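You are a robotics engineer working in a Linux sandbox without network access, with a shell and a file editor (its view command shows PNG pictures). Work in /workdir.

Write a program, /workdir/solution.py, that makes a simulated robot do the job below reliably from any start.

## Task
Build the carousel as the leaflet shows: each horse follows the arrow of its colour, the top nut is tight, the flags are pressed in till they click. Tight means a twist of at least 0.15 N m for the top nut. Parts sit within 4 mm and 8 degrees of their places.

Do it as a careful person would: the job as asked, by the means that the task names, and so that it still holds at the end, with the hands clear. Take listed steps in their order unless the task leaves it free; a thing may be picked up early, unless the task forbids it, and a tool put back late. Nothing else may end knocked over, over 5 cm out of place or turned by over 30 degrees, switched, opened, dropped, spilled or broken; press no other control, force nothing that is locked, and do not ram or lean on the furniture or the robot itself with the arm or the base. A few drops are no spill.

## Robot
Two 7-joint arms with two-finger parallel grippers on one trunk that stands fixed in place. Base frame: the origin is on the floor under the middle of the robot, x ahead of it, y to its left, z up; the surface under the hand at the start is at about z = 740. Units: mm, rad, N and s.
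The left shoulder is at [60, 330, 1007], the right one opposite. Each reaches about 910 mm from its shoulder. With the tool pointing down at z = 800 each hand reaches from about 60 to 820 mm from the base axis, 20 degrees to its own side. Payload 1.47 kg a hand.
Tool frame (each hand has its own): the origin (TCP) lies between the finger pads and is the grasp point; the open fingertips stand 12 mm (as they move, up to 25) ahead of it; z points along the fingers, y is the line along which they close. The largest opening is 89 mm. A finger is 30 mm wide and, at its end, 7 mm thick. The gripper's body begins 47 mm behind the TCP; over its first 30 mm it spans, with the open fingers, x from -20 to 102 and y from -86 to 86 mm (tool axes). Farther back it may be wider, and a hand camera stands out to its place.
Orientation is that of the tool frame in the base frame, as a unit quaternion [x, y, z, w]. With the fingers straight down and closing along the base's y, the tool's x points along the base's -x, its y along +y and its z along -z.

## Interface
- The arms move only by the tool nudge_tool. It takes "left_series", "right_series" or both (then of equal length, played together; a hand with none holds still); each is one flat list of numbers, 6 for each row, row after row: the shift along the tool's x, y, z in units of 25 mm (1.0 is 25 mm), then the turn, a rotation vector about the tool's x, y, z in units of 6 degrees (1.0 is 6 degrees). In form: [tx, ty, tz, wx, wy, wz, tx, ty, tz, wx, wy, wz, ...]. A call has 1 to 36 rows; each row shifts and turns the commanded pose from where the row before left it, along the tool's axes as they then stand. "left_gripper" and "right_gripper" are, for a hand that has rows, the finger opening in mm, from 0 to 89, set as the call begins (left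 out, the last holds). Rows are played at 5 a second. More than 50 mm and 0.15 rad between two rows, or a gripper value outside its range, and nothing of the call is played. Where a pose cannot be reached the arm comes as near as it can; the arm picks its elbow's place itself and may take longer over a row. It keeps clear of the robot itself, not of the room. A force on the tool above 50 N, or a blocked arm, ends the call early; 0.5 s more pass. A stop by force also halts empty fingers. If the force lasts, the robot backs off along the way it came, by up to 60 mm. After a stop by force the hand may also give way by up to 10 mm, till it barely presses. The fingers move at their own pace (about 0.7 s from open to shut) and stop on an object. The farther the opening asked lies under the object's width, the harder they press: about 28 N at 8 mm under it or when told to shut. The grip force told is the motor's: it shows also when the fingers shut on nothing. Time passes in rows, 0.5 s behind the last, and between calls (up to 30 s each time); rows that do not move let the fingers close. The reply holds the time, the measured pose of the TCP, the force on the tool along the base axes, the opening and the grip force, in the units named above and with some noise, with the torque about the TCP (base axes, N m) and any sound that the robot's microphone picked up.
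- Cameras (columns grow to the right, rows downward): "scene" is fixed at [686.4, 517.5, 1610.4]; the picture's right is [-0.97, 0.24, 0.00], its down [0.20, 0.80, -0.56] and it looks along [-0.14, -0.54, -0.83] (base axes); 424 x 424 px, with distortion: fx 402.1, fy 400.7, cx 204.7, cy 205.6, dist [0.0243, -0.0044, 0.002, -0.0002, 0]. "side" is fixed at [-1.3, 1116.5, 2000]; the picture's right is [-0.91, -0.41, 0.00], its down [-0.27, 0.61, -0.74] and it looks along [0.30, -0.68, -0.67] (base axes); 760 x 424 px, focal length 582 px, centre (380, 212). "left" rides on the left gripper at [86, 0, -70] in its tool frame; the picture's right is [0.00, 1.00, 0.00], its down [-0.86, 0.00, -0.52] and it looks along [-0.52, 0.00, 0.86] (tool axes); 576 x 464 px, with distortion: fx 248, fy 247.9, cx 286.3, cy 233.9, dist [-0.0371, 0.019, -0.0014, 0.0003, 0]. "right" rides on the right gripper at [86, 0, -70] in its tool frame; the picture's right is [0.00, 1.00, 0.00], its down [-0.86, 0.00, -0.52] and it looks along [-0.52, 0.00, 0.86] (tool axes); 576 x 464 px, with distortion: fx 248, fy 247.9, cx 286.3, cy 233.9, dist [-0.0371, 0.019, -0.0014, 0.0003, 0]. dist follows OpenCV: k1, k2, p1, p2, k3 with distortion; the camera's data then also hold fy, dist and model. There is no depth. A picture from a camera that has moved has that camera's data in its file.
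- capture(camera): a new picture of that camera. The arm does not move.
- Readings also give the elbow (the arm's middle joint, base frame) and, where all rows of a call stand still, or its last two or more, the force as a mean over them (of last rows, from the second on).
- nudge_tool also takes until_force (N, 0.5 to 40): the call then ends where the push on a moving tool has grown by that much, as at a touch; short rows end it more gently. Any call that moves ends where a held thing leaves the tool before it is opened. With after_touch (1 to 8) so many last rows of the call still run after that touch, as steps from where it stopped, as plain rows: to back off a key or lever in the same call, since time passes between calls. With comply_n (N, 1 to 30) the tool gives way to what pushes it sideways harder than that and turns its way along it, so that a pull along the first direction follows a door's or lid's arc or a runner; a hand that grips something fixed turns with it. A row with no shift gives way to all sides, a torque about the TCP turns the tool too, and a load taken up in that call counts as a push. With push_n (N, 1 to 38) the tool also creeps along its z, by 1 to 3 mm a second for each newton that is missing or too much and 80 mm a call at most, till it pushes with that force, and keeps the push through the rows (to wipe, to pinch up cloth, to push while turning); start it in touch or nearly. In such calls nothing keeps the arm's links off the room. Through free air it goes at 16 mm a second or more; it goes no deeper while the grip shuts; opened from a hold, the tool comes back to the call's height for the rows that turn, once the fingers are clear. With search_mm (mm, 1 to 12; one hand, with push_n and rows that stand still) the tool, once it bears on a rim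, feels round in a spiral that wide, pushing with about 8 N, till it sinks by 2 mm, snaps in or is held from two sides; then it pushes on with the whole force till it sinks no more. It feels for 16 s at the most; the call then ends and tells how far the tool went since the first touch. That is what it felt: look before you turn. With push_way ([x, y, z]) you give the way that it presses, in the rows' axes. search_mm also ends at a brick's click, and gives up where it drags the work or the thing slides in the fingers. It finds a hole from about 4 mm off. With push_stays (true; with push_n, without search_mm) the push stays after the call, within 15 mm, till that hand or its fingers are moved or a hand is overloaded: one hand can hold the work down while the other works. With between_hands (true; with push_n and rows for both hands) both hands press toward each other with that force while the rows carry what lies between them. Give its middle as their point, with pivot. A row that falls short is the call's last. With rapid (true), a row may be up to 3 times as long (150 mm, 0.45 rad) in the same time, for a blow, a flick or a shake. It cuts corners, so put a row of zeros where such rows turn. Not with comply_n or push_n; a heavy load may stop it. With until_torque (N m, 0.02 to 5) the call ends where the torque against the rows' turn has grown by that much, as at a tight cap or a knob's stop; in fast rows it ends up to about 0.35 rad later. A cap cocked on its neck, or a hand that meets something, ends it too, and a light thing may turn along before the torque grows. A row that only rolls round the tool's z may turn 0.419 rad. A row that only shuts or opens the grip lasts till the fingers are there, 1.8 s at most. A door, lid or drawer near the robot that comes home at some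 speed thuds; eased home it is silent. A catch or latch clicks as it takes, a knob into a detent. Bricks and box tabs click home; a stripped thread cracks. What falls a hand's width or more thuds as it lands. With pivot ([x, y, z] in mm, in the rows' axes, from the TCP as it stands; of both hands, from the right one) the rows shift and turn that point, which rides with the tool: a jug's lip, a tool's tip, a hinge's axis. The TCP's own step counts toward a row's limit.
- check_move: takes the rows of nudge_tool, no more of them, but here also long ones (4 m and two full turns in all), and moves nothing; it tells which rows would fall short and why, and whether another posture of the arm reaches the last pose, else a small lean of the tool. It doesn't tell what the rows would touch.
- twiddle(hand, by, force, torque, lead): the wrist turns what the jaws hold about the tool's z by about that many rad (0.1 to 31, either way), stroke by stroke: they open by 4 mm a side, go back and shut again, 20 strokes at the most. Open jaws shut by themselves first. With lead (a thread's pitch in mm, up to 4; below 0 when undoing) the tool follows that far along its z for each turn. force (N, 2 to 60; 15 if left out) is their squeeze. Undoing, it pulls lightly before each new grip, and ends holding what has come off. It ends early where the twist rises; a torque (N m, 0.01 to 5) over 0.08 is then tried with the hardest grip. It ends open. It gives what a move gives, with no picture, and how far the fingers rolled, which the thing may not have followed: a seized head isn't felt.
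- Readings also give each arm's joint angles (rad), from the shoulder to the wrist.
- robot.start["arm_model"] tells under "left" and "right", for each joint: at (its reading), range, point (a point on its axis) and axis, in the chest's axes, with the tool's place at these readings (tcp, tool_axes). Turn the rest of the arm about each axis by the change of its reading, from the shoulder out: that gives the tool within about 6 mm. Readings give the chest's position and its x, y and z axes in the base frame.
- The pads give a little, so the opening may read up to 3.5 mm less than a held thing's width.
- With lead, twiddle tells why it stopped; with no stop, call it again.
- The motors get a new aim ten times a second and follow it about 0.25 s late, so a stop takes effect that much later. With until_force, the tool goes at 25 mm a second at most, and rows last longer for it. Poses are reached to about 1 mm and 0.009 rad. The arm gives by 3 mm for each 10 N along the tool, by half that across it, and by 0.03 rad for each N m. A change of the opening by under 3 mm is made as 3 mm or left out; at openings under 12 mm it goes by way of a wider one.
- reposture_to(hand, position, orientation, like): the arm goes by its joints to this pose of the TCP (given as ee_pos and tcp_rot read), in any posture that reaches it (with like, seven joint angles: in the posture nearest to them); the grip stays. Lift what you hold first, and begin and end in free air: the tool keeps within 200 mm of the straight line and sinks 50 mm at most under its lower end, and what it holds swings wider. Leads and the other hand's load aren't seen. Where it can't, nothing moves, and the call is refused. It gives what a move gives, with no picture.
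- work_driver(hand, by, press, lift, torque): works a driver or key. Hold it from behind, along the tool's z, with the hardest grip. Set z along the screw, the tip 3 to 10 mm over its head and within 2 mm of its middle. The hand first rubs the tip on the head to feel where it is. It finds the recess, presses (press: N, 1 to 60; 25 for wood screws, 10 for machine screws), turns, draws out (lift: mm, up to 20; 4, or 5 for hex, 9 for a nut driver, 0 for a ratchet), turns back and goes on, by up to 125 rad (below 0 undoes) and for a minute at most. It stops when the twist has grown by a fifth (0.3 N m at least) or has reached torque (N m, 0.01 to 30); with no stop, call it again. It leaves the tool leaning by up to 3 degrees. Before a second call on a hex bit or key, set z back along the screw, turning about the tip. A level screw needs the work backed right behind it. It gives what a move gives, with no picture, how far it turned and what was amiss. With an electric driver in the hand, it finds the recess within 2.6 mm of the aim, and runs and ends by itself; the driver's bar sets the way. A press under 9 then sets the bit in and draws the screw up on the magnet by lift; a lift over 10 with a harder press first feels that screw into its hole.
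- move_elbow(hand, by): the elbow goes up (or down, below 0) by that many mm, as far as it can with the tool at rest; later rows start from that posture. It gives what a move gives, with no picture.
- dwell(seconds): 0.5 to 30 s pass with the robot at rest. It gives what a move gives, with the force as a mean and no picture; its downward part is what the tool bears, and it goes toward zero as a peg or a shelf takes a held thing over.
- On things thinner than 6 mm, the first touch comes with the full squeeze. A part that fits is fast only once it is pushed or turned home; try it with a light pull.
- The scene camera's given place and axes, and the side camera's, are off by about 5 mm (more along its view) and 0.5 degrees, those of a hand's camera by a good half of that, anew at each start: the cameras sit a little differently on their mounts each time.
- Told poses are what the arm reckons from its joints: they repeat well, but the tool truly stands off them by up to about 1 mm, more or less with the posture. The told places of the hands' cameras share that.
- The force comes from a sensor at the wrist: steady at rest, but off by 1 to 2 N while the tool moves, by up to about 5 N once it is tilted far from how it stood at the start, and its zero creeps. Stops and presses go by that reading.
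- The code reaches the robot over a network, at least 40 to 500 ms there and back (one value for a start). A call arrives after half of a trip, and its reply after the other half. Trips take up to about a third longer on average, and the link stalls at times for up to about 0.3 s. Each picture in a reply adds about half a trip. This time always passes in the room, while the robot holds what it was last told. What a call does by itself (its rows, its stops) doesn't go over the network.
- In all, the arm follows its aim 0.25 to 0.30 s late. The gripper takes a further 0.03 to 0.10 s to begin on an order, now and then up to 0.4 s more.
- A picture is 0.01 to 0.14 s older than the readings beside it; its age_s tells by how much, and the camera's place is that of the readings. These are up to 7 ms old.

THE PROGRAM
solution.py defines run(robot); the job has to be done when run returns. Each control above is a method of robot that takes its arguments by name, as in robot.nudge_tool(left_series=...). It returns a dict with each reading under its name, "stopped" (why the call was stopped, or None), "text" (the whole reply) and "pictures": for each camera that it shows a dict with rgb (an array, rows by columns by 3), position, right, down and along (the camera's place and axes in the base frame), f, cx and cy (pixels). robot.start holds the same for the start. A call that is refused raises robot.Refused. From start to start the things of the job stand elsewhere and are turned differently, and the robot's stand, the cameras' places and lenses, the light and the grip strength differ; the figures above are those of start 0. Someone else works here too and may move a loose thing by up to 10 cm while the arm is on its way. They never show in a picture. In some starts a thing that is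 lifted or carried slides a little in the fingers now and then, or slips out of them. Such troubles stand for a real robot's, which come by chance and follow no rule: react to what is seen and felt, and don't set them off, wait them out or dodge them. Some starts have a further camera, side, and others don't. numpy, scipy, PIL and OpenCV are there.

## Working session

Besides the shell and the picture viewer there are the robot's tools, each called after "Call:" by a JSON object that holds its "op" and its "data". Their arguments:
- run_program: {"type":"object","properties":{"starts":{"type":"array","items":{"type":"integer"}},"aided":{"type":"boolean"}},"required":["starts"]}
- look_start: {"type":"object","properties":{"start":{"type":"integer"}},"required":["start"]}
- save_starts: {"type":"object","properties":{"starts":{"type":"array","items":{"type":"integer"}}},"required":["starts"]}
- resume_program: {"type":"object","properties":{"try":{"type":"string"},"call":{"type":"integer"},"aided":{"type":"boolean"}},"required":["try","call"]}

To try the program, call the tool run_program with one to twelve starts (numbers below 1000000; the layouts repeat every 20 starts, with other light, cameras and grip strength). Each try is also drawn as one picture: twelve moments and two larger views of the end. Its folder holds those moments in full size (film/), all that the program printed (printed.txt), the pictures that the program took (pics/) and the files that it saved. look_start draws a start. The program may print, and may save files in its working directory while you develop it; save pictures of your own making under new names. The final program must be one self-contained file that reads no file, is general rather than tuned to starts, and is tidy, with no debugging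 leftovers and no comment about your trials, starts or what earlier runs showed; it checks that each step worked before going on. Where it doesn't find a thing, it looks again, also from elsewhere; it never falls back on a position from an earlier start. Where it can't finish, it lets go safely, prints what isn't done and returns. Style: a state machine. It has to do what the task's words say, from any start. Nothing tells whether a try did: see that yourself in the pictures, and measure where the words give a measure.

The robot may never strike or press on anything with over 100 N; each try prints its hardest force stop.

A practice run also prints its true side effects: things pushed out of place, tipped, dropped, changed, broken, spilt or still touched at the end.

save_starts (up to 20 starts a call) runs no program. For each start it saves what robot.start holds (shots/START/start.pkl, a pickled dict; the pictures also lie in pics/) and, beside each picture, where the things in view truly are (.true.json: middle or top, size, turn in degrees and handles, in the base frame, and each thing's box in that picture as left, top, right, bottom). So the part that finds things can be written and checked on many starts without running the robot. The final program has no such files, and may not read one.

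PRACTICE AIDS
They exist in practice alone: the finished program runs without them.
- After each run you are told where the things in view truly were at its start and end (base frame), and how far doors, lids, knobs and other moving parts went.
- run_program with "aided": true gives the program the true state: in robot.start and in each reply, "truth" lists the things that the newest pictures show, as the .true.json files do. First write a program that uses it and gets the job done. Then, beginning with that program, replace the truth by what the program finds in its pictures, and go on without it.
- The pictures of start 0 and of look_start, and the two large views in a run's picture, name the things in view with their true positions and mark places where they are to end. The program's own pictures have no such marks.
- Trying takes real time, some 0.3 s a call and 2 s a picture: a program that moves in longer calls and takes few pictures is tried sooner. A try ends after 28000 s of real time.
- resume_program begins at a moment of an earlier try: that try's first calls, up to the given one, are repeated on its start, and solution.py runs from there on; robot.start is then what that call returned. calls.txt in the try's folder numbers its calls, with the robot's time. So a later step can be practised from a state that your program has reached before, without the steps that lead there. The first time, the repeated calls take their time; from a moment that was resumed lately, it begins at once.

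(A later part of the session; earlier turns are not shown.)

```bash
cd /workdir && ls && wc -l src/*.py && cat src/a_vision.py
```

```text
dev
pics
runs
shots
show.py
solution.py
src
start0
v
  557 src/a_vision.py
  204 src/b_arm.py
  432 src/c_job.py
 1193 total
"""Builds the toy carousel: column, six horses, canopy disc, roof, top nut, six flags.

Lengths are in mm, angles in degrees, forces in N. A pose is a 4 x 4 matrix in the base frame.
"""
from enum import Enum

import cv2
import numpy as np
from scipy.optimize import least_squares
from scipy.spatial.transform import Rotation

TABLE = 740.0
UP = np.array([0.0, 0.0, 1.0])


# ---------------------------------------------------------------- geometry

def frame(origin=(0, 0, 0), yaw=0.0):
    pose = np.eye(4)
    pose[:3, :3] = Rotation.from_euler("z", yaw, degrees=True).as_matrix()
    pose[:3, 3] = origin
    return pose


def turned(vector):
    """A pure turn, given as a rotation vector in degrees."""
    pose = np.eye(4)
    pose[:3, :3] = Rotation.from_rotvec(np.radians(vector)).as_matrix()
    return pose


def shifted(pose, shift, turn=(0, 0, 0)):
    """The pose shifted, and turned about its own origin, along the base axes."""
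    moved = turned(turn) @ pose
    moved[:3, 3] = pose[:3, 3] + shift
    return moved


def apply(pose, points):
    return np.asarray(points, float) @ pose[:3, :3].T + pose[:3, 3]


def yaw_of(pose):
    return bearing(pose[:3, 0])


def lean_of(pose):
    return float(np.degrees(np.arccos(np.clip(abs(pose[2, 2]), 0, 1))))


def wrap(angle, period=360.0):
    return (angle + period / 2) % period - period / 2


def bearing(vector):
    return float(np.degrees(np.arctan2(vector[1], vector[0])))


def apart(a, b):
    """The level distance between two poses or points."""
    a, b = (np.asarray(c)[:2, 3] if np.ndim(c) == 2 else np.asarray(c)[:2] for c in (a, b))
    return float(np.linalg.norm(a - b))


def polar(radius, angle, z=0.0):
    radius, angle, z = np.broadcast_arrays(radius, np.radians(angle), z)
    return np.stack([radius * np.cos(angle), radius * np.sin(angle), z], -1).astype(float)


def line(a, b, count):
    return np.linspace(np.asarray(a, float), np.asarray(b, float), count)


def ramp(value, low, high):
    return np.clip((value - low) / (high - low), 0, 1)


# ---------------------------------------------------------------- pictures

WOOD = np.array([0.24, -0.39])
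PAINTS = ("pink", "white", "teal")


def chroma(rgb):
    """log(red / green) and log(blue / green): the colour without its brightness."""
    logs = np.log(cv2.GaussianBlur(rgb, (0, 0), 0.7) + 4)
    return logs[..., [0, 2]] - logs[..., [1]]


def camera_axes(picture):
    return np.stack([picture[name] for name in ("right", "down", "along")], 1)


class View:
    """A picture with its camera, corrected by the camera's true seat on its mount."""

    def __init__(self, picture, mount, cast):
        self.rgb = picture["rgb"].astype(np.float32)
        self.linear = (self.rgb / 255) ** 2.2
        self.focal = np.array([picture["f"], picture.get("fy", picture["f"])])
        self.middle = np.array([picture["cx"], picture["cy"]])
        self.dist = np.array(picture.get("dist", np.zeros(5)), float)
        self.told = frame(picture["position"])
        self.told[:3, :3] = camera_axes(picture)
        self.remount(mount)
        self.maps = self._colour_maps(cast)

    def remount(self, mount):
        self.camera = self.told @ frame(mount[:3]) @ turned(mount[3:])
        self.eye = self.camera[:3, 3]

    def _colour_maps(self, cast):
        u, v = np.moveaxis(chroma(self.rgb) - cast.astype(np.float32), 2, 0)
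        light = cv2.GaussianBlur(self.rgb.max(2), (0, 0), 0.7)
        light /= np.percentile(light, 90)
        lit = ramp(light, 0.12, 0.22)
        rough = cv2.medianBlur(self.rgb.astype(np.uint8), 21).astype(np.float32)
        contrast = np.linalg.norm(self.rgb - rough, axis=2) / (np.linalg.norm(rough, axis=2) + 20)
        maps = {
            "teal": ramp(u, -0.30, -0.52) * ramp(light, 0.06, 0.12),
            "mat": ramp(u, 0.0, -0.12) * ramp(u, -0.50, -0.36) * lit,
            "white": ramp(v, -0.38, -0.24) * ramp(u, -0.14, -0.04) * ramp(u, 0.36, 0.24)
            * ramp(light, 0.28, 0.42),
            "pink": ramp(v, -0.22, -0.08) * ramp(u, 0.25, 0.38) * ramp(u, 0.88, 0.72) * lit,
            "red": ramp(u, 0.45, 0.75) * ramp(v, 0.02, -0.08) * ramp(v, -0.7, -0.5) * lit,
            "wood": ramp(v, -0.26, -0.34) * ramp(v, -0.78, -0.62) * ramp(u, 0.0, 0.1)
            * ramp(u, 0.55, 0.42) * lit,
            "gold": ramp(v + 0.6 * (u - 0.25), -0.56, -0.74) * ramp(u, -0.05, 0.1) * lit,
            "yellow": ramp(v, -0.7, -1.05) * lit,
            "dark": ramp(light, 0.36, 0.2) * ramp(np.hypot(u, v), 0.5, 0.35),
            "hole": ramp(light, 0.5, 0.3),
            "spot": ramp(contrast, 0.05, 0.25) * ramp(rough[..., 1] / (rough[..., 0] + 4), 1.2, 1.5),
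        }
        maps["stripe"] = np.maximum(maps["red"], maps["white"])
        maps["paint"] = np.max([maps[colour] for colour in PAINTS], axis=0)
        return {name: image.astype(np.float32) for name, image in maps.items()}

    def project(self, points):
        local = (np.asarray(points, float) - self.eye) @ self.camera[:3, :3]
        depth = np.maximum(local[..., 2], 1e-3)
        x, y = np.clip(local[..., 0] / depth, -3, 3), np.clip(local[..., 1] / depth, -3, 3)
        k1, k2, p1, p2, k3 = self.dist
        r2 = x * x + y * y
        gain = 1 + r2 * (k1 + r2 * (k2 + r2 * k3))
        bent = np.stack([x * gain + 2 * p1 * x * y + p2 * (r2 + 2 * x * x),
                         y * gain + 2 * p2 * x * y + p1 * (r2 + 2 * y * y)], -1)
        return bent * self.focal + self.middle

    @staticmethod
    def sample(image, pixels):
        listed = pixels.reshape(-1, 2).astype(np.float32)
        padded = np.pad(listed, ((0, 1024 - len(listed) % 1024), (0, 0))).reshape(-1, 1024, 2)
        values = cv2.remap(image, padded, None, cv2.INTER_LINEAR)
        values = values.reshape(-1, *image.shape[2:])[:len(listed)]
        return values.reshape(*pixels.shape[:-1], *image.shape[2:])

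    def faces(self, points):
        """Which points lie in the part of the picture that the fingers leave free."""
        pixels = self.project(points)
        return np.all((pixels > 12) & (pixels < self.middle * [2, 1] + [-12, 28]), axis=-1)

    def shows(self, colour, points):
        """How much each point is seen in that colour, from 0 to 1."""
        return self.sample(self.maps[colour], self.project(points))

    def cast_at(self, points):
        """How far the colour of the wood at these points lies from its neutral value."""
        return np.median(self.sample(chroma(self.rgb), self.project(points)), axis=0) - WOOD

    def edges(self, curve, colour, reach):
        """Finds, next to each point of a curve, a step that has that colour on its left only.

        Gives the points that have one, the step's pixel, its normal and its strength."""
        pixels = self.project(curve)
        along = np.gradient(pixels, axis=0)
        along /= np.linalg.norm(along, axis=1, keepdims=True) + 1e-9
        left = along[:, ::-1] * [1, -1]
        offsets = np.arange(-reach - 2, reach + 2.01, 0.5)
        across = pixels[:, None] + offsets[:, None] * left[:, None]
        profile, tint, dark = (sum(self.sample(image, across + s * along[:, None]) for s in (-0.8, 0, 0.8)) / 3
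                               for image in (self.linear, self.maps[colour], self.maps["dark"]))
        step = profile[:, 4:] - profile[:, :-4] + profile[:, 3:-1] - profile[:, 1:-3]
        slope = np.linalg.norm(step, axis=2) / 2
        before, top, after = slope[:, 1:-3], slope[:, 2:-2], slope[:, 3:-1]
        strength = top / (np.linalg.norm(profile[:, 4:-4], axis=2) + 0.02)
        good = (top >= before) & (top >= after) & (strength > 0.06) & (tint[:, 8:] - tint[:, :-8] > 0.2)
        if colour != "hole":
            good &= np.maximum(dark[:, 8:], dark[:, :-8]) < 0.5
        offsets = offsets[4:-4] + 0.25 * (after - before) / np.maximum(2 * top - before - after, 1e-6)
        best = np.arange(len(pixels)), np.argmax(good * top * np.exp(-0.5 * (offsets / reach) ** 2), axis=1)
        found = pixels + offsets[best][:, None] * left
        good = good[best] & np.all((found > 4) & (found < np.array(self.rgb.shape[1::-1]) - 5), axis=1)
        return curve[good], found[good], left[good], np.minimum(strength[best][good] / 0.3, 1)


# ---------------------------------------------------------------- the kit

def lathe(profile, count, rings=4):
    """Points and outward normals of a turned surface; the profile runs from below upward."""
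    points, normals = [], []
    angles = (np.arange(count) + 0.5) * 360 / count
    for (r0, z0), (r1, z1) in zip(profile, profile[1:]):
        for share in (np.arange(rings) + 0.5) / rings:
            points.append(polar(r0 + (r1 - r0) * share, angles, z0 + (z1 - z0) * share))
            normals.append(polar(z1 - z0, angles, r0 - r1) / np.hypot(z1 - z0, r0 - r1))
    return np.concatenate(points), np.concatenate(normals)


def flat(points):
    points = np.asarray(points, float).reshape(-1, 3)
    return points, np.tile(UP, (len(points), 1))


def filled(corners, pitch):
    """Grid points inside a polygon."""
    corners = np.array(corners, np.float32)
    axes = [np.arange(low + pitch / 2, high, pitch) for low, high in zip(corners.min(0), corners.max(0))]
    return np.array([(a, b) for a in axes[0] for b in axes[1]
                     if cv2.pointPolygonTest(corners, (float(a), float(b)), False) > 0])


def plate(corners, half_width):
    """Points throughout an upright plate with that outline in x and z."""
    layers = np.linspace(0.3 - half_width, half_width - 0.3, int(1.5 * half_width) + 1)
    return np.array([(x, y, z) for x, z in filled(corners, 1.0) for y in layers])


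def striped(points, normals, red_at):
    red = np.cos(6 * (np.arctan2(points[:, 1], points[:, 0]) - np.radians(red_at))) > 0
    return [("red", points[red], normals[red]), ("white", points[~red], normals[~red])]


def arc(radius, z, middle, half, pitch=1.5):
    count = max(4, int(np.radians(2 * half) * radius / pitch))
    return polar(radius, middle + np.linspace(-half, half, count), z)


def drum(eye, radius, low, high, colour, pitch=1.5):
    """The near lower rim and the two sides of an upright cylinder, as seen from the eye."""
    toward = bearing(eye)
    half = np.degrees(np.arccos(min(radius / max(np.hypot(*eye[:2]), 1e-6), 0.95)))
    count = max(3, int((high - low) / pitch / 2))
    sides = [(colour, polar(radius, toward + s * half, np.linspace(low + 1.5, high - 1.5, count)[::s]))
             for s in (-1, 1)]
    return [(colour, arc(radius, low, toward, half, pitch))] + sides


class Part:
    """A part's shape about its axis, with the origin at its lower end.

    cloud: (colour, points, normals) of its surface; core: the same, whichever way it is turned;
    outline(eye): (colour, curve) of the edges that an eye there sees, the colour on the curve's left."""
    period = 360.0
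    rest = 0.0
    least = 0.6
    slender = False

    def outline(self, eye):
        raise NotImplementedError


class Base(Part):
    """The origin is the middle of the platform; x points at one of the six sockets."""
    name, period, least = "base", 60.0, 0.35
    HEIGHT, RADIUS, RING, ROD, SOCKET = 19.0, 75.0, 53.0, 151.0, 15.0
    height = 0.0

    def __init__(self):
        rim = [("red", *lathe([(75, -15), (75, 0), (72, 0)], 36, 1))]
        inside = np.concatenate([polar(53, np.arange(30, 360, 60)), arc(39, 0, 0, 170, 20), arc(67, 0, 0, 170, 20)])
        paint = [(x, y, 0) for x in (-7.5, -5, 5, 7.5) for y in (-9, -5, 0, 5, 9)]
        self.core = rim + [("wood", *flat(arc(67, 0, 0, 170, 25))), ("paint", *flat(arc(53, 0, 0, 175, 13)))]
        self.cloud = rim + [("wood", *flat(inside)),
                            ("paint", *flat([apply(self.socket(60 * k), paint) for k in range(6)]))]

    def socket(self, angle):
        return frame(polar(self.RING, angle), angle)

    def outline(self, eye):
        curves = [("wood", arc(71.8, 0, 0, 179, 4))]
        for angle in range(0, 360, 60):
            socket = self.socket(angle)
            curves += [("hole", apply(socket @ frame(yaw=side), line((3.2, -1.2, 0), (3.2, 1.2, 0), 3)))
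                       for side in (0, 90, 180, 270)]
            curves += [("paint", apply(socket, line((9 * s, -6 * s, 0), (9 * s, 6 * s, 0), 5))) for s in (-1, 1)]
        return curves

    def arrow(self, views, pose, angle):
        """The colour of the arrow at a socket, and 1 if it points anticlockwise, else -1."""
        def seen(colour, points):
            points = apply(pose @ self.socket(angle), points)
            return np.median([view.shows(colour, points).mean() for view in views])

        colour = max(PAINTS, key=lambda paint: seen(paint, arc(7, 0, 0, 160, 3)))
        return colour, max((1, -1), key=lambda way: seen(colour, line((0, 14 * way, 0), (0, 16 * way, 0), 3)))


class Column(Part):
    name, period = "column", 60.0
    height, width, radius, hold = 88.0, 34.0, 17.0, 100.0

    def __init__(self):
        surface = lathe([(17, 0), (17, 88), (6, 88)], 48, 6)
        self.cloud = striped(*surface, 15)
        self.core = [(colour, *lathe([(17, 0), (17, 88), (6, 88)], 11, 2)) for colour in ("red", "white")]

    def outline(self, eye):
        toward = bearing(eye)
        seams = [("red" if angle % 60 else "white", polar(17, angle, np.linspace(5, 83, 12)))
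                 for angle in range(0, 360, 30) if abs(wrap(angle - toward)) < 50]
        return drum(eye, 17, 0, 88, "stripe") + seams + [("stripe", arc(17, 88, toward + 180, 90))]


class Disc(Part):
    name, period, rest = "canopy disc", 60.0, 12.0
    height, width, radius, hold = 23.0, 26.0, 76.0, 34.5
    THICK, RING = 8.0, 64.0

    def __init__(self):
        rim = [("teal", *flat(arc(72, 8, 0, 178, 6)))]
        self.core = [("teal", *flat(arc(r, 8, 0, 165, 30))) for r in (57, 69)]
        self.cloud = rim + [("spot", *flat(polar(self.RING, np.arange(0, 360, 60), 8)))]

    def outline(self, eye):
        toward = bearing(eye)
        curves = [arc(13, 8, toward, 70)[::-1], arc(13, 23, toward + 180, 70)[::-1]]
        curves += [polar(self.RING, angle, 8) + arc(2.65, 0, 0, 168, 1)[::-1] for angle in range(0, 360, 60)]
        for angle in range(0, 360, 10):
            near = eye @ polar(1, angle) > self.radius
            curves.append(polar(69.2, angle, 0 if near else 8) + arc(6.8, 0, angle, 40, 2))
        return [("teal", curve) for curve in curves]


class Roof(Part):
    name, period = "roof", 60.0
    height, width, radius, hold = 42.0, 28.0, 50.0, 54.5

    def __init__(self):
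        hub = [("gold", *lathe([(14, 28), (14, 42), (6, 42)], 12, 2))]
        self.cloud = striped(*lathe([(50, 1), (14, 28)], 48, 5), 45) + hub
        self.core = [(colour, *lathe([(50, 1), (20, 24)], 11, 2)) for colour in ("red", "white")] + hub

    def outline(self, eye):
        toward = bearing(eye)
        seams = [("white" if angle % 60 else "red", line(polar(46, angle, 4), polar(18, angle, 25), 8))
                 for angle in range(0, 360, 30) if abs(wrap(angle - toward)) < 100]
        return seams + [("stripe", arc(50, 0.5, toward, 110, 2)), ("gold", arc(14, 28, toward, 70))]


class Nut(Part):
    name, period = "top nut", 0.0
    height, width, radius, hold = 34.0, 25.0, 12.5, 28.0

    def __init__(self):
        profile = [(12.5, 0), (12.5, 15), (5, 20), (7.5, 26), (5, 32), (0, 34)]
        self.cloud = [("gold", *lathe(profile[:2], 24, 5)), ("gold", *lathe(profile[1:], 16, 2))]
        self.core = [("gold", *lathe(profile, 6, 1))]

    def outline(self, eye):
        middle = np.array([0, 0, 26.3])
        ray = (eye - middle) / np.linalg.norm(eye - middle)
        across = polar(1, bearing(eye) + 90)
        x, y, _ = arc(7.5, 0, 90, 80, 1).T
        ball = middle + x[:, None] * across + y[:, None] * np.cross(ray, across)
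        return drum(eye, 12.5, 0, 15, "gold", 1) + [("gold", ball)]


class Horse(Part):
    """x is the way that the horse looks."""
    least = 0.4
    height, width, radius, hold, slender = 102.0, 6.0, 24.0, 99.0, True
    BODY = [(-22.5, 41), (-21, 51), (-6, 53), (-6, 45), (5.5, 45), (5.5, 53.5), (11, 68.5), (17, 64.5),
            (23, 58), (21, 55), (15, 57), (14.5, 46.5), (19.5, 41), (19, 33), (17, 33), (16, 39),
            (12, 37), (8.5, 28.5), (7, 30.5), (7, 40), (-6, 40), (-6.5, 34), (-10, 27.5), (-12, 30),
            (-13, 33.5), (-18, 29), (-19.5, 31.5), (-14, 40.5), (-15.5, 48.5), (-19, 48.5), (-20.5, 41)]

    def __init__(self, colour):
        self.colour, self.name = colour, colour + " horse"
        saddle = [(-5.5, 45), (5.5, 45), (5.5, 53.5), (-5.5, 53.5)]
        pole = [plate([(-3, low), (3, low), (3, high), (-3, high)], 3) for low, high in ((17, 41), (52, 102))]
        self.cloud = [(colour, *flat(plate(self.BODY, 4))),
                      ("gold", *flat(np.concatenate(pole + [plate(saddle, 4.5)])))]
        self.core = [("gold", *flat(line((0, 0, 54), (0, 0, 99), 8))), (colour, *flat(arc(12, 48, 0, 165, 6)))]

    def outline(self, eye):
        near = np.sign(eye[1])

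        def edge(colour, y, start, end, count):
            return colour, line((start[0], y * near, start[1]), (end[0], y * near, end[1]), count)[::int(-near)]

        rear, front = (-3 if eye[0] * way > 3 else 3 for way in (-1, 1))
        return [edge("gold", 3, (-1.5, 0), (1.5, 0), 7), edge("gold", 4.5, (-3, 45), (3, 45), 5),
                edge("gold", rear, (-3, 28), (-3, 3), 11), edge("gold", front, (3, 3), (3, 28), 11),
                edge(self.colour, -4, (-8, 52.7), (-19, 51.3), 6), edge(self.colour, -4, (22, 59), (17.5, 64), 4)]


class Flag(Part):
    """x is the way that the pennant points."""
    name, rest, least = "flag", 3.0, 0.35
    height, width, radius, hold, slender = 45.0, 4.0, 20.0, 46.0, True
    PEG, COLLAR = 8.0, 20.0
    PENNANT = [(2, 32), (20, 38.5), (2, 45)]

    def __init__(self):
        stem = [lathe([(5.8, 8), (5.8, 20), (2, 20)], 36, 10)[0], lathe([(1.8, 20), (1.8, 45)], 10, 25)[0]]
        self.cloud = [("yellow", *flat(np.concatenate(stem + [plate(self.PENNANT, 0.6)])))]
        self.core = [("yellow", *flat(line((0, 0, 10), (0, 0, 42), 9)))]

    def outline(self, eye):
        curves = drum(eye, 6, 8, 20, "gold", 0.8) + drum(eye, 2.5, 0, 5, "gold", 0.8)[:1]
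        if abs(eye[1]) > abs(eye[0]):
            low, tip, high = ((x, 0, z) for x, z in self.PENNANT[::int(-np.sign(eye[1]))])
            curves += [("gold", line(start, end, 14)[2:-2]) for start, end in ((low, tip), (tip, high))]
            curves += drum(eye, 2, 23, 45, "gold")[1:]
        return curves


BASE, COLUMN, DISC, ROOF, NUT, FLAG = Base(), Column(), Disc(), Roof(), Nut(), Flag()
HORSES = {colour: Horse(colour) for colour in PAINTS}


# ---------------------------------------------------------------- finding parts

def in_sight(view, cloud, pose, slender):
    """The colours and points of a cloud that the view can see, with the area that each stands for."""
    groups = [(colour, apply(pose, points), normals @ pose[:3, :3].T) for colour, points, normals in cloud]
    if slender:
        points = np.concatenate([group[1] for group in groups])
        ranges = np.linalg.norm(points - view.eye, axis=1)
        order = np.argsort(ranges)
        cells = np.floor(view.project(points[order]) * ranges.mean() / view.focal / 1.5) @ [1, 10000]
        nearest = np.zeros(len(points), bool)
        nearest[order[np.unique(cells, return_index=True)[1]]] = True
        masks = np.split(nearest, np.cumsum([len(group[1]) for group in groups])[:-1])
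        return [(colour, points[mask], np.ones(mask.sum())) for (colour, points, _), mask in zip(groups, masks)]
    seen = []
    for colour, points, normals in groups:
        rays = view.eye - points
        facing = np.sum(normals * rays, 1) / np.linalg.norm(rays, axis=1)
        seen.append((colour, points[facing > 0], facing[facing > 0]))
    return seen


def likeness(view, seen, shifts):
    """For each shift: how well the picture shows the points' colours (0 to 1), and the area explained."""
    sums = np.array([view.shows(colour, points + shifts[:, None]) @ areas for colour, points, areas in seen])
    totals = np.array([areas.sum() + 1e-6 for _, _, areas in seen])[:, None]
    return np.exp(np.mean(np.log(sums / totals + 0.05), axis=0)) / 1.05, np.sum(sums - 0.4 * totals, axis=0)


def score(view, part, pose):
    return float(likeness(view, in_sight(view, part.cloud, pose, part.slender), np.zeros((1, 3)))[0][0])


def grid(reach, count):
    steps = np.linspace(-reach, reach, count)
    return np.array([(x, y, 0) for x in steps for y in steps])


def climb(views, part, pose, reach, swing):
    """The likeliest pose within that reach and swing of a pose, after its score in the first view."""
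    swing = min(swing, part.period / 2)
    while True:
        shifts = grid(reach, 7)
        count = 2 * int(max(2, swing / min(15, 1 + part.period / 15))) + 1
        turns = np.linspace(-swing, swing, count if swing else 1)
        scores = np.zeros((len(turns), len(shifts)))
        for view in views:
            for row, turn in zip(scores, turns):
                seen = in_sight(view, part.cloud, shifted(pose, 0, turn * UP), part.slender)
                row += likeness(view, seen, shifts)[int(part.slender)]
        scores -= 1e-3 * np.linalg.norm(shifts, axis=1) / reach
        turn, shift = np.unravel_index(np.argmax(scores), scores.shape)
        pose = shifted(pose, shifts[shift], turns[turn] * UP)
        if reach < 1:
            return score(views[0], part, pose), pose
        reach, swing = reach * 0.45, min(swing * 0.5, 3 * swing / count)


def search(view, part, spots, least):
    """The poses among the spots at which an upright part scores at least that, best first."""
    scores = []
    for chunk in np.array_split(spots, len(spots) // 150 + 1):
        middle = chunk.mean(0)
        scores.append(likeness(view, in_sight(view, part.core, frame(middle), False), chunk - middle)[0])
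    scores, found = np.concatenate(scores), []
    for _ in range(12):
        if scores.max() < 0.25:
            break
        spot = spots[np.argmax(scores)]
        scores[np.linalg.norm(spots - spot, axis=1) < 22] = 0
        found.append(climb([view], part, frame(spot), 6, 180))
    kept = []
    for value, pose in sorted(found, key=lambda item: -item[0]):
        if value >= least and all(apart(pose, other) > 25 for _, other in kept):
            kept.append((value, pose))
    return kept


def matches(view, outline, pose, reach):
    """Pairs the points of an outline with the edges that the picture shows next to them."""
    inverse = np.linalg.inv(pose)
    curves = outline(apply(inverse, view.eye))
    found = [view.edges(apply(pose, curve), colour, reach) for colour, curve in curves]
    points, pixels, normals, weights = (np.concatenate(column) for column in zip(*found))
    return apply(inverse, points), pixels, normals, weights


def misfit(view, pose, points, pixels, normals, weights):
    return np.sum((view.project(apply(pose, points)) - pixels) * normals, axis=1) * weights


def fit(view, outline, pose, doubt, prior=None, pivot=None):
    """Fits a pose to the picture's edges. doubt is how far it may lie from the prior: three shifts
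    of the pivot and three turns about it. Gives the pose and the count of edges that agree."""
    prior = pose if prior is None else prior
    pivot = frame(prior[:3, 3] if pivot is None else pivot)
    local = np.linalg.inv(pivot) @ prior
    doubt = np.maximum(np.array(doubt, float), 1e-3)
    start = np.linalg.inv(pivot) @ pose @ np.linalg.inv(local)
    change = np.r_[start[:3, 3], Rotation.from_matrix(start[:3, :3]).as_rotvec(degrees=True)]

    def changed(values):
        return pivot @ frame(values[:3]) @ turned(values[3:]) @ local

    agreeing = 0
    for reach in (3.0, 2.0, 1.5):
        pairs = matches(view, outline, pose, reach)
        if len(pairs[0]) < 6:
            return pose, 0
        for _ in range(5):
            errors = misfit(view, pose, *pairs)
            slopes = np.stack([misfit(view, changed(trial), *pairs) - errors
                               for trial in change + 0.01 * np.eye(6)], 1) / 0.01
            trust = 4 / (1 + (errors / (0.25 * reach)) ** 2)
            normal = slopes.T @ (trust[:, None] * slopes) + np.diag(doubt ** -2)
            change = change - np.linalg.solve(normal, slopes.T @ (trust * errors) + change / doubt ** 2)
            pose = changed(change)
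        agreeing = int(np.sum(np.abs(misfit(view, pose, *pairs)) < 0.6 * pairs[3]))
    return pose, agreeing


def calibrate(views, poses):
    """From several views of the base: the camera's seat, the base's pose and the error in pixels."""
    pairs = [matches(view, BASE.outline, pose, 1.5) for view, pose in zip(views, poses)]

    def errors(values):
        for view in views:
            view.remount(values[:6])
        pose = frame(values[6:9], values[9])
        edges = [misfit(view, pose, *pair) for view, pair in zip(views, pairs)]
        return np.concatenate(edges + [values[:3] / 10, values[3:6]])

    guess = np.r_[np.zeros(6), np.mean([pose[:3, 3] for pose in poses], 0), yaw_of(poses[0])]
    guess = least_squares(errors, guess).x
    result = least_squares(errors, guess, loss="cauchy", f_scale=0.3)
    return result.x[:6], frame(result.x[6:9], result.x[9]), float(np.median(np.abs(errors(result.x))))
```

```bash
cd /workdir && cat src/b_arm.py
```

```text
# ---------------------------------------------------------------- the arms

FINGERS, PALM = 24.7, 47.0
CRUISE, SPAN = 1000.0, 645.0


class Trouble(Exception):
    """Something that the job cannot go on from."""


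def upright(position, facing):
    """The tool pointing straight down, with its camera toward that bearing."""
    return frame(position, facing) @ np.diag([1.0, -1.0, -1.0, 1.0])


class Link:
    """Calls the robot and keeps its newest readings."""

    def __init__(self, robot):
        self.robot, self.readings = robot, dict(robot.start)

    def call(self, control, **arguments):
        reply = getattr(self.robot, control)(**arguments)
        self.readings.update(reply)
        return reply


class Arm:
    """One arm with its gripper and camera. aim is the pose that it was last told."""

    def __init__(self, link, side):
        self.link, self.side, self.outward = link, side, 1 if side == "left" else -1
        start = link.robot.start
        model, chest = start["arm_model"][side], np.array(start["chest position"])
        self.zero, self.limits = np.array(model["at"]), np.array(model["range"])
        self.pivots, self.axes = np.array(model["point"]) + chest, np.array(model["axis"])
        self.axes /= np.linalg.norm(self.axes, axis=1, keepdims=True)
        self.tool = frame(np.array(model["tcp"]) + chest)
        self.tool[:3, :3] = Rotation.from_matrix(np.array(model["tool_axes"]).T).as_matrix()
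        self.wrist = np.sign(self.axes[6] @ self.tool[:3, 2])
        self.mount, self.cast, self.offset = np.zeros(6), np.zeros(2), np.zeros(3)
        self.aim = self.pose
        picture = start["pictures"][side]
        self.lever = (picture["position"] - self.aim[:3, 3]) @ camera_axes(picture)

    def reading(self, name):
        return np.array(self.link.readings[f"{self.side}_{name}"], float)

    @property
    def pose(self):
        pose = frame(self.reading("ee_pos") - self.offset)
        pose[:3, :3] = Rotation.from_quat(self.reading("tcp_rot")).as_matrix()
        return pose

    def look(self):
        """A new view. The camera is placed by the tool's readings, so that the two always agree."""
        picture = self.link.call("capture", camera=self.side)["pictures"][self.side]
        position = self.pose[:3, 3] + camera_axes(picture) @ self.lever
        return View({**picture, "position": position}, self.mount, self.cast)

    def forward(self, joints):
        """The tool's pose and the elbow's place at these joint angles."""
        chain = np.eye(4)
        turns = Rotation.from_rotvec(self.axes * (joints - self.zero)[:, None]).as_matrix()
        for index, (turn, pivot) in enumerate(zip(turns, self.pivots)):
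            if index == 3:
                elbow = apply(chain, pivot)
            joint = frame(pivot - turn @ pivot)
            joint[:3, :3] = turn
            chain = chain @ joint
        return chain @ self.tool, elbow

    def posture(self, pose, near=None):
        """Joint angles that reach a pose with the elbow up and hardly swung aside, or None."""
        shoulder = self.pivots[0]
        heading = bearing(pose[:3, 3] - shoulder)
        aside = polar(1, heading + 90)

        def errors(joints):
            reached, elbow = self.forward(joints)
            turn = Rotation.from_matrix(reached[:3, :3] @ pose[:3, :3].T).as_rotvec()
            return np.r_[(reached - pose)[:3, 3] / 100, turn, (elbow - shoulder) @ aside / 20000]

        forearm = np.sign(pose[:3, 2] @ aside) * -2.0 if lean_of(pose) > 45 else 0.0
        found = []
        for roll in (-2.0, 2.0):
            seed = [np.radians(heading) * self.axes[0, 2], 0.3, 0, 1.9, forearm, 1.2, roll]
            result = least_squares(errors, seed, bounds=(self.limits + [0.15, -0.15]).T, max_nfev=80)
            if np.linalg.norm(result.fun[:6]) < 0.003 and result.x[5] > 0.3:
                swing = abs(result.fun[6]) * 20000
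                found.append((swing + (0 if near is None else 10 * abs(result.x[6] - near[6])), result.x))
        return min(found, key=lambda item: item[0])[1] if found else None

    def jump(self, pose, near=None):
        """Goes by the joints, through free air. Tells whether it could."""
        joints = self.posture(pose, near)
        if joints is None:
            return False
        try:
            self.link.call("reposture_to", hand=self.side, position=(pose[:3, 3] + self.offset).tolist(),
                           orientation=Rotation.from_matrix(pose[:3, :3]).as_quat().tolist(), like=joints.tolist())
        except self.link.robot.Refused:
            return False
        arrived = not self.link.readings["stopped"]
        self.aim = pose if arrived else self.pose
        return arrived

    def rows(self, poses, pace, spin):
        rows, last = [], self.aim
        for pose in poses:
            turn = Rotation.from_matrix(last[:3, :3].T @ pose[:3, :3]).as_rotvec(degrees=True)
            shift = (pose - last)[:3, 3]
            count = int(np.ceil(max(np.linalg.norm(shift) / pace, np.linalg.norm(turn) / spin, 1) - 1e-6))
            for index in range(count):
                axes = (last @ turned(turn * index / count))[:3, :3]
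                rows.append(np.r_[shift @ axes / 25, turn / 6] / count)
            last = pose
        return rows

    def move(self, *poses, pace=40.0, spin=8.0, opening=None, **options):
        """Goes straight through the poses, pace mm and spin degrees a row. Gives why it stopped, or None."""
        rows, self.aim = self.rows(poses, pace, spin), poses[-1]
        if opening is not None:
            options[f"{self.side}_gripper"] = float(opening)
        for first in range(0, len(rows), 36):
            series = {f"{self.side}_series": np.concatenate(rows[first:first + 36]).tolist()}
            reply = self.link.call("nudge_tool", **series, **options)
            stopped = reply["stopped"] or ("out of reach" if "out of reach" in reply["text"] else None)
            if stopped:
                break
        if stopped or np.linalg.norm((self.pose - self.aim)[:3, 3]) > 4:
            self.aim = self.pose
        return stopped

    def lift(self, height, **options):
        return self.move(shifted(self.aim, height * UP), **options)

    def grip(self, opening):
        self.move(self.aim, self.aim, opening=opening)
        return float(self.reading("opening"))

    def settle(self, pose, point=(0, 0, 0), tries=2):
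        """Goes to a pose and trims what the joints leave over at a point of the tool's frame."""
        self.move(pose, pace=20)
        for _ in range(tries):
            left = apply(pose, point) - apply(self.pose, point)
            if np.hypot(*left[:2]) < 0.4:
                break
            self.move(shifted(self.aim, 0.6 * left))

    def roll_room(self, way):
        """How many degrees the wrist can still roll about the tool's z, that way."""
        return np.degrees(self.limits[6, 1] - 0.2 - way * self.wrist * self.reading("joint angles")[6])

    def screw(self, angle, pitch=0.0, spin=22.0):
        """Rolls about the tool's z, following a thread of that pitch."""
        self.move(*[self.aim @ frame((0, 0, pitch * part / 360), part) for part in (angle / 2, angle)], spin=spin)

    def roll_to(self, pose):
        """The turn about the vertical that leads to a pose within the wrist's range."""
        joints = self.posture(pose, self.reading("joint angles"))
        short = wrap(yaw_of(pose) - yaw_of(self.aim))
        if joints is None:
            return short
        shoulder = self.pivots[0]
        swing = wrap(bearing(pose[:3, 3] - shoulder) - bearing(self.aim[:3, 3] - shoulder))
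        rough = swing - self.wrist * np.degrees(joints[6] - self.reading("joint angles")[6])
        return rough + wrap(short - rough)

    def sweep(self, pose, by=(), **options):
        """Goes to a pose by way of these points, rolling evenly as it goes."""
        corners = np.array([self.aim[:3, 3], *by, pose[:3, 3]])
        lengths = np.r_[0, np.cumsum(np.linalg.norm(np.diff(corners, axis=0), axis=1) + 1e-6)]
        roll = self.roll_to(pose)
        shares = np.linspace(0, 1, int(max(lengths[-1] / 32, abs(roll) / 7.5)) + 2)[1:]
        path = []
        for share in shares:
            point = [np.interp(share * lengths[-1], lengths, column) for column in corners.T]
            path.append(shifted(pose, point - pose[:3, 3], (share - 1) * roll * UP))
        return self.move(*path, **options)

    def above(self, pose):
        """The nearest pose at cruising height that the arm reaches."""
        out = pose[:2, 3] - self.pivots[0, :2]
        high = pose.copy()
        high[:3, 3] = np.r_[self.pivots[0, :2] + out * min(1, SPAN / np.linalg.norm(out)), CRUISE]
        return high

    def travel(self, pose, opening=None):
        """With an empty hand: up, across by the joints, and down to the pose."""
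        if self.aim[2, 3] < CRUISE - 45:
            self.move(self.above(self.aim))
        high = pose if pose[2, 3] >= CRUISE - 45 else self.above(pose)
        if not self.jump(high) and self.sweep(high):
            raise Trouble("a place is out of the arm's reach")
        if high is not pose:
            self.move(pose, opening=opening)

    def park(self):
        home = upright((400, 300 * self.outward, CRUISE), 90 * self.outward)
        if apart(self.aim, home) > 20:
            self.travel(home)
```

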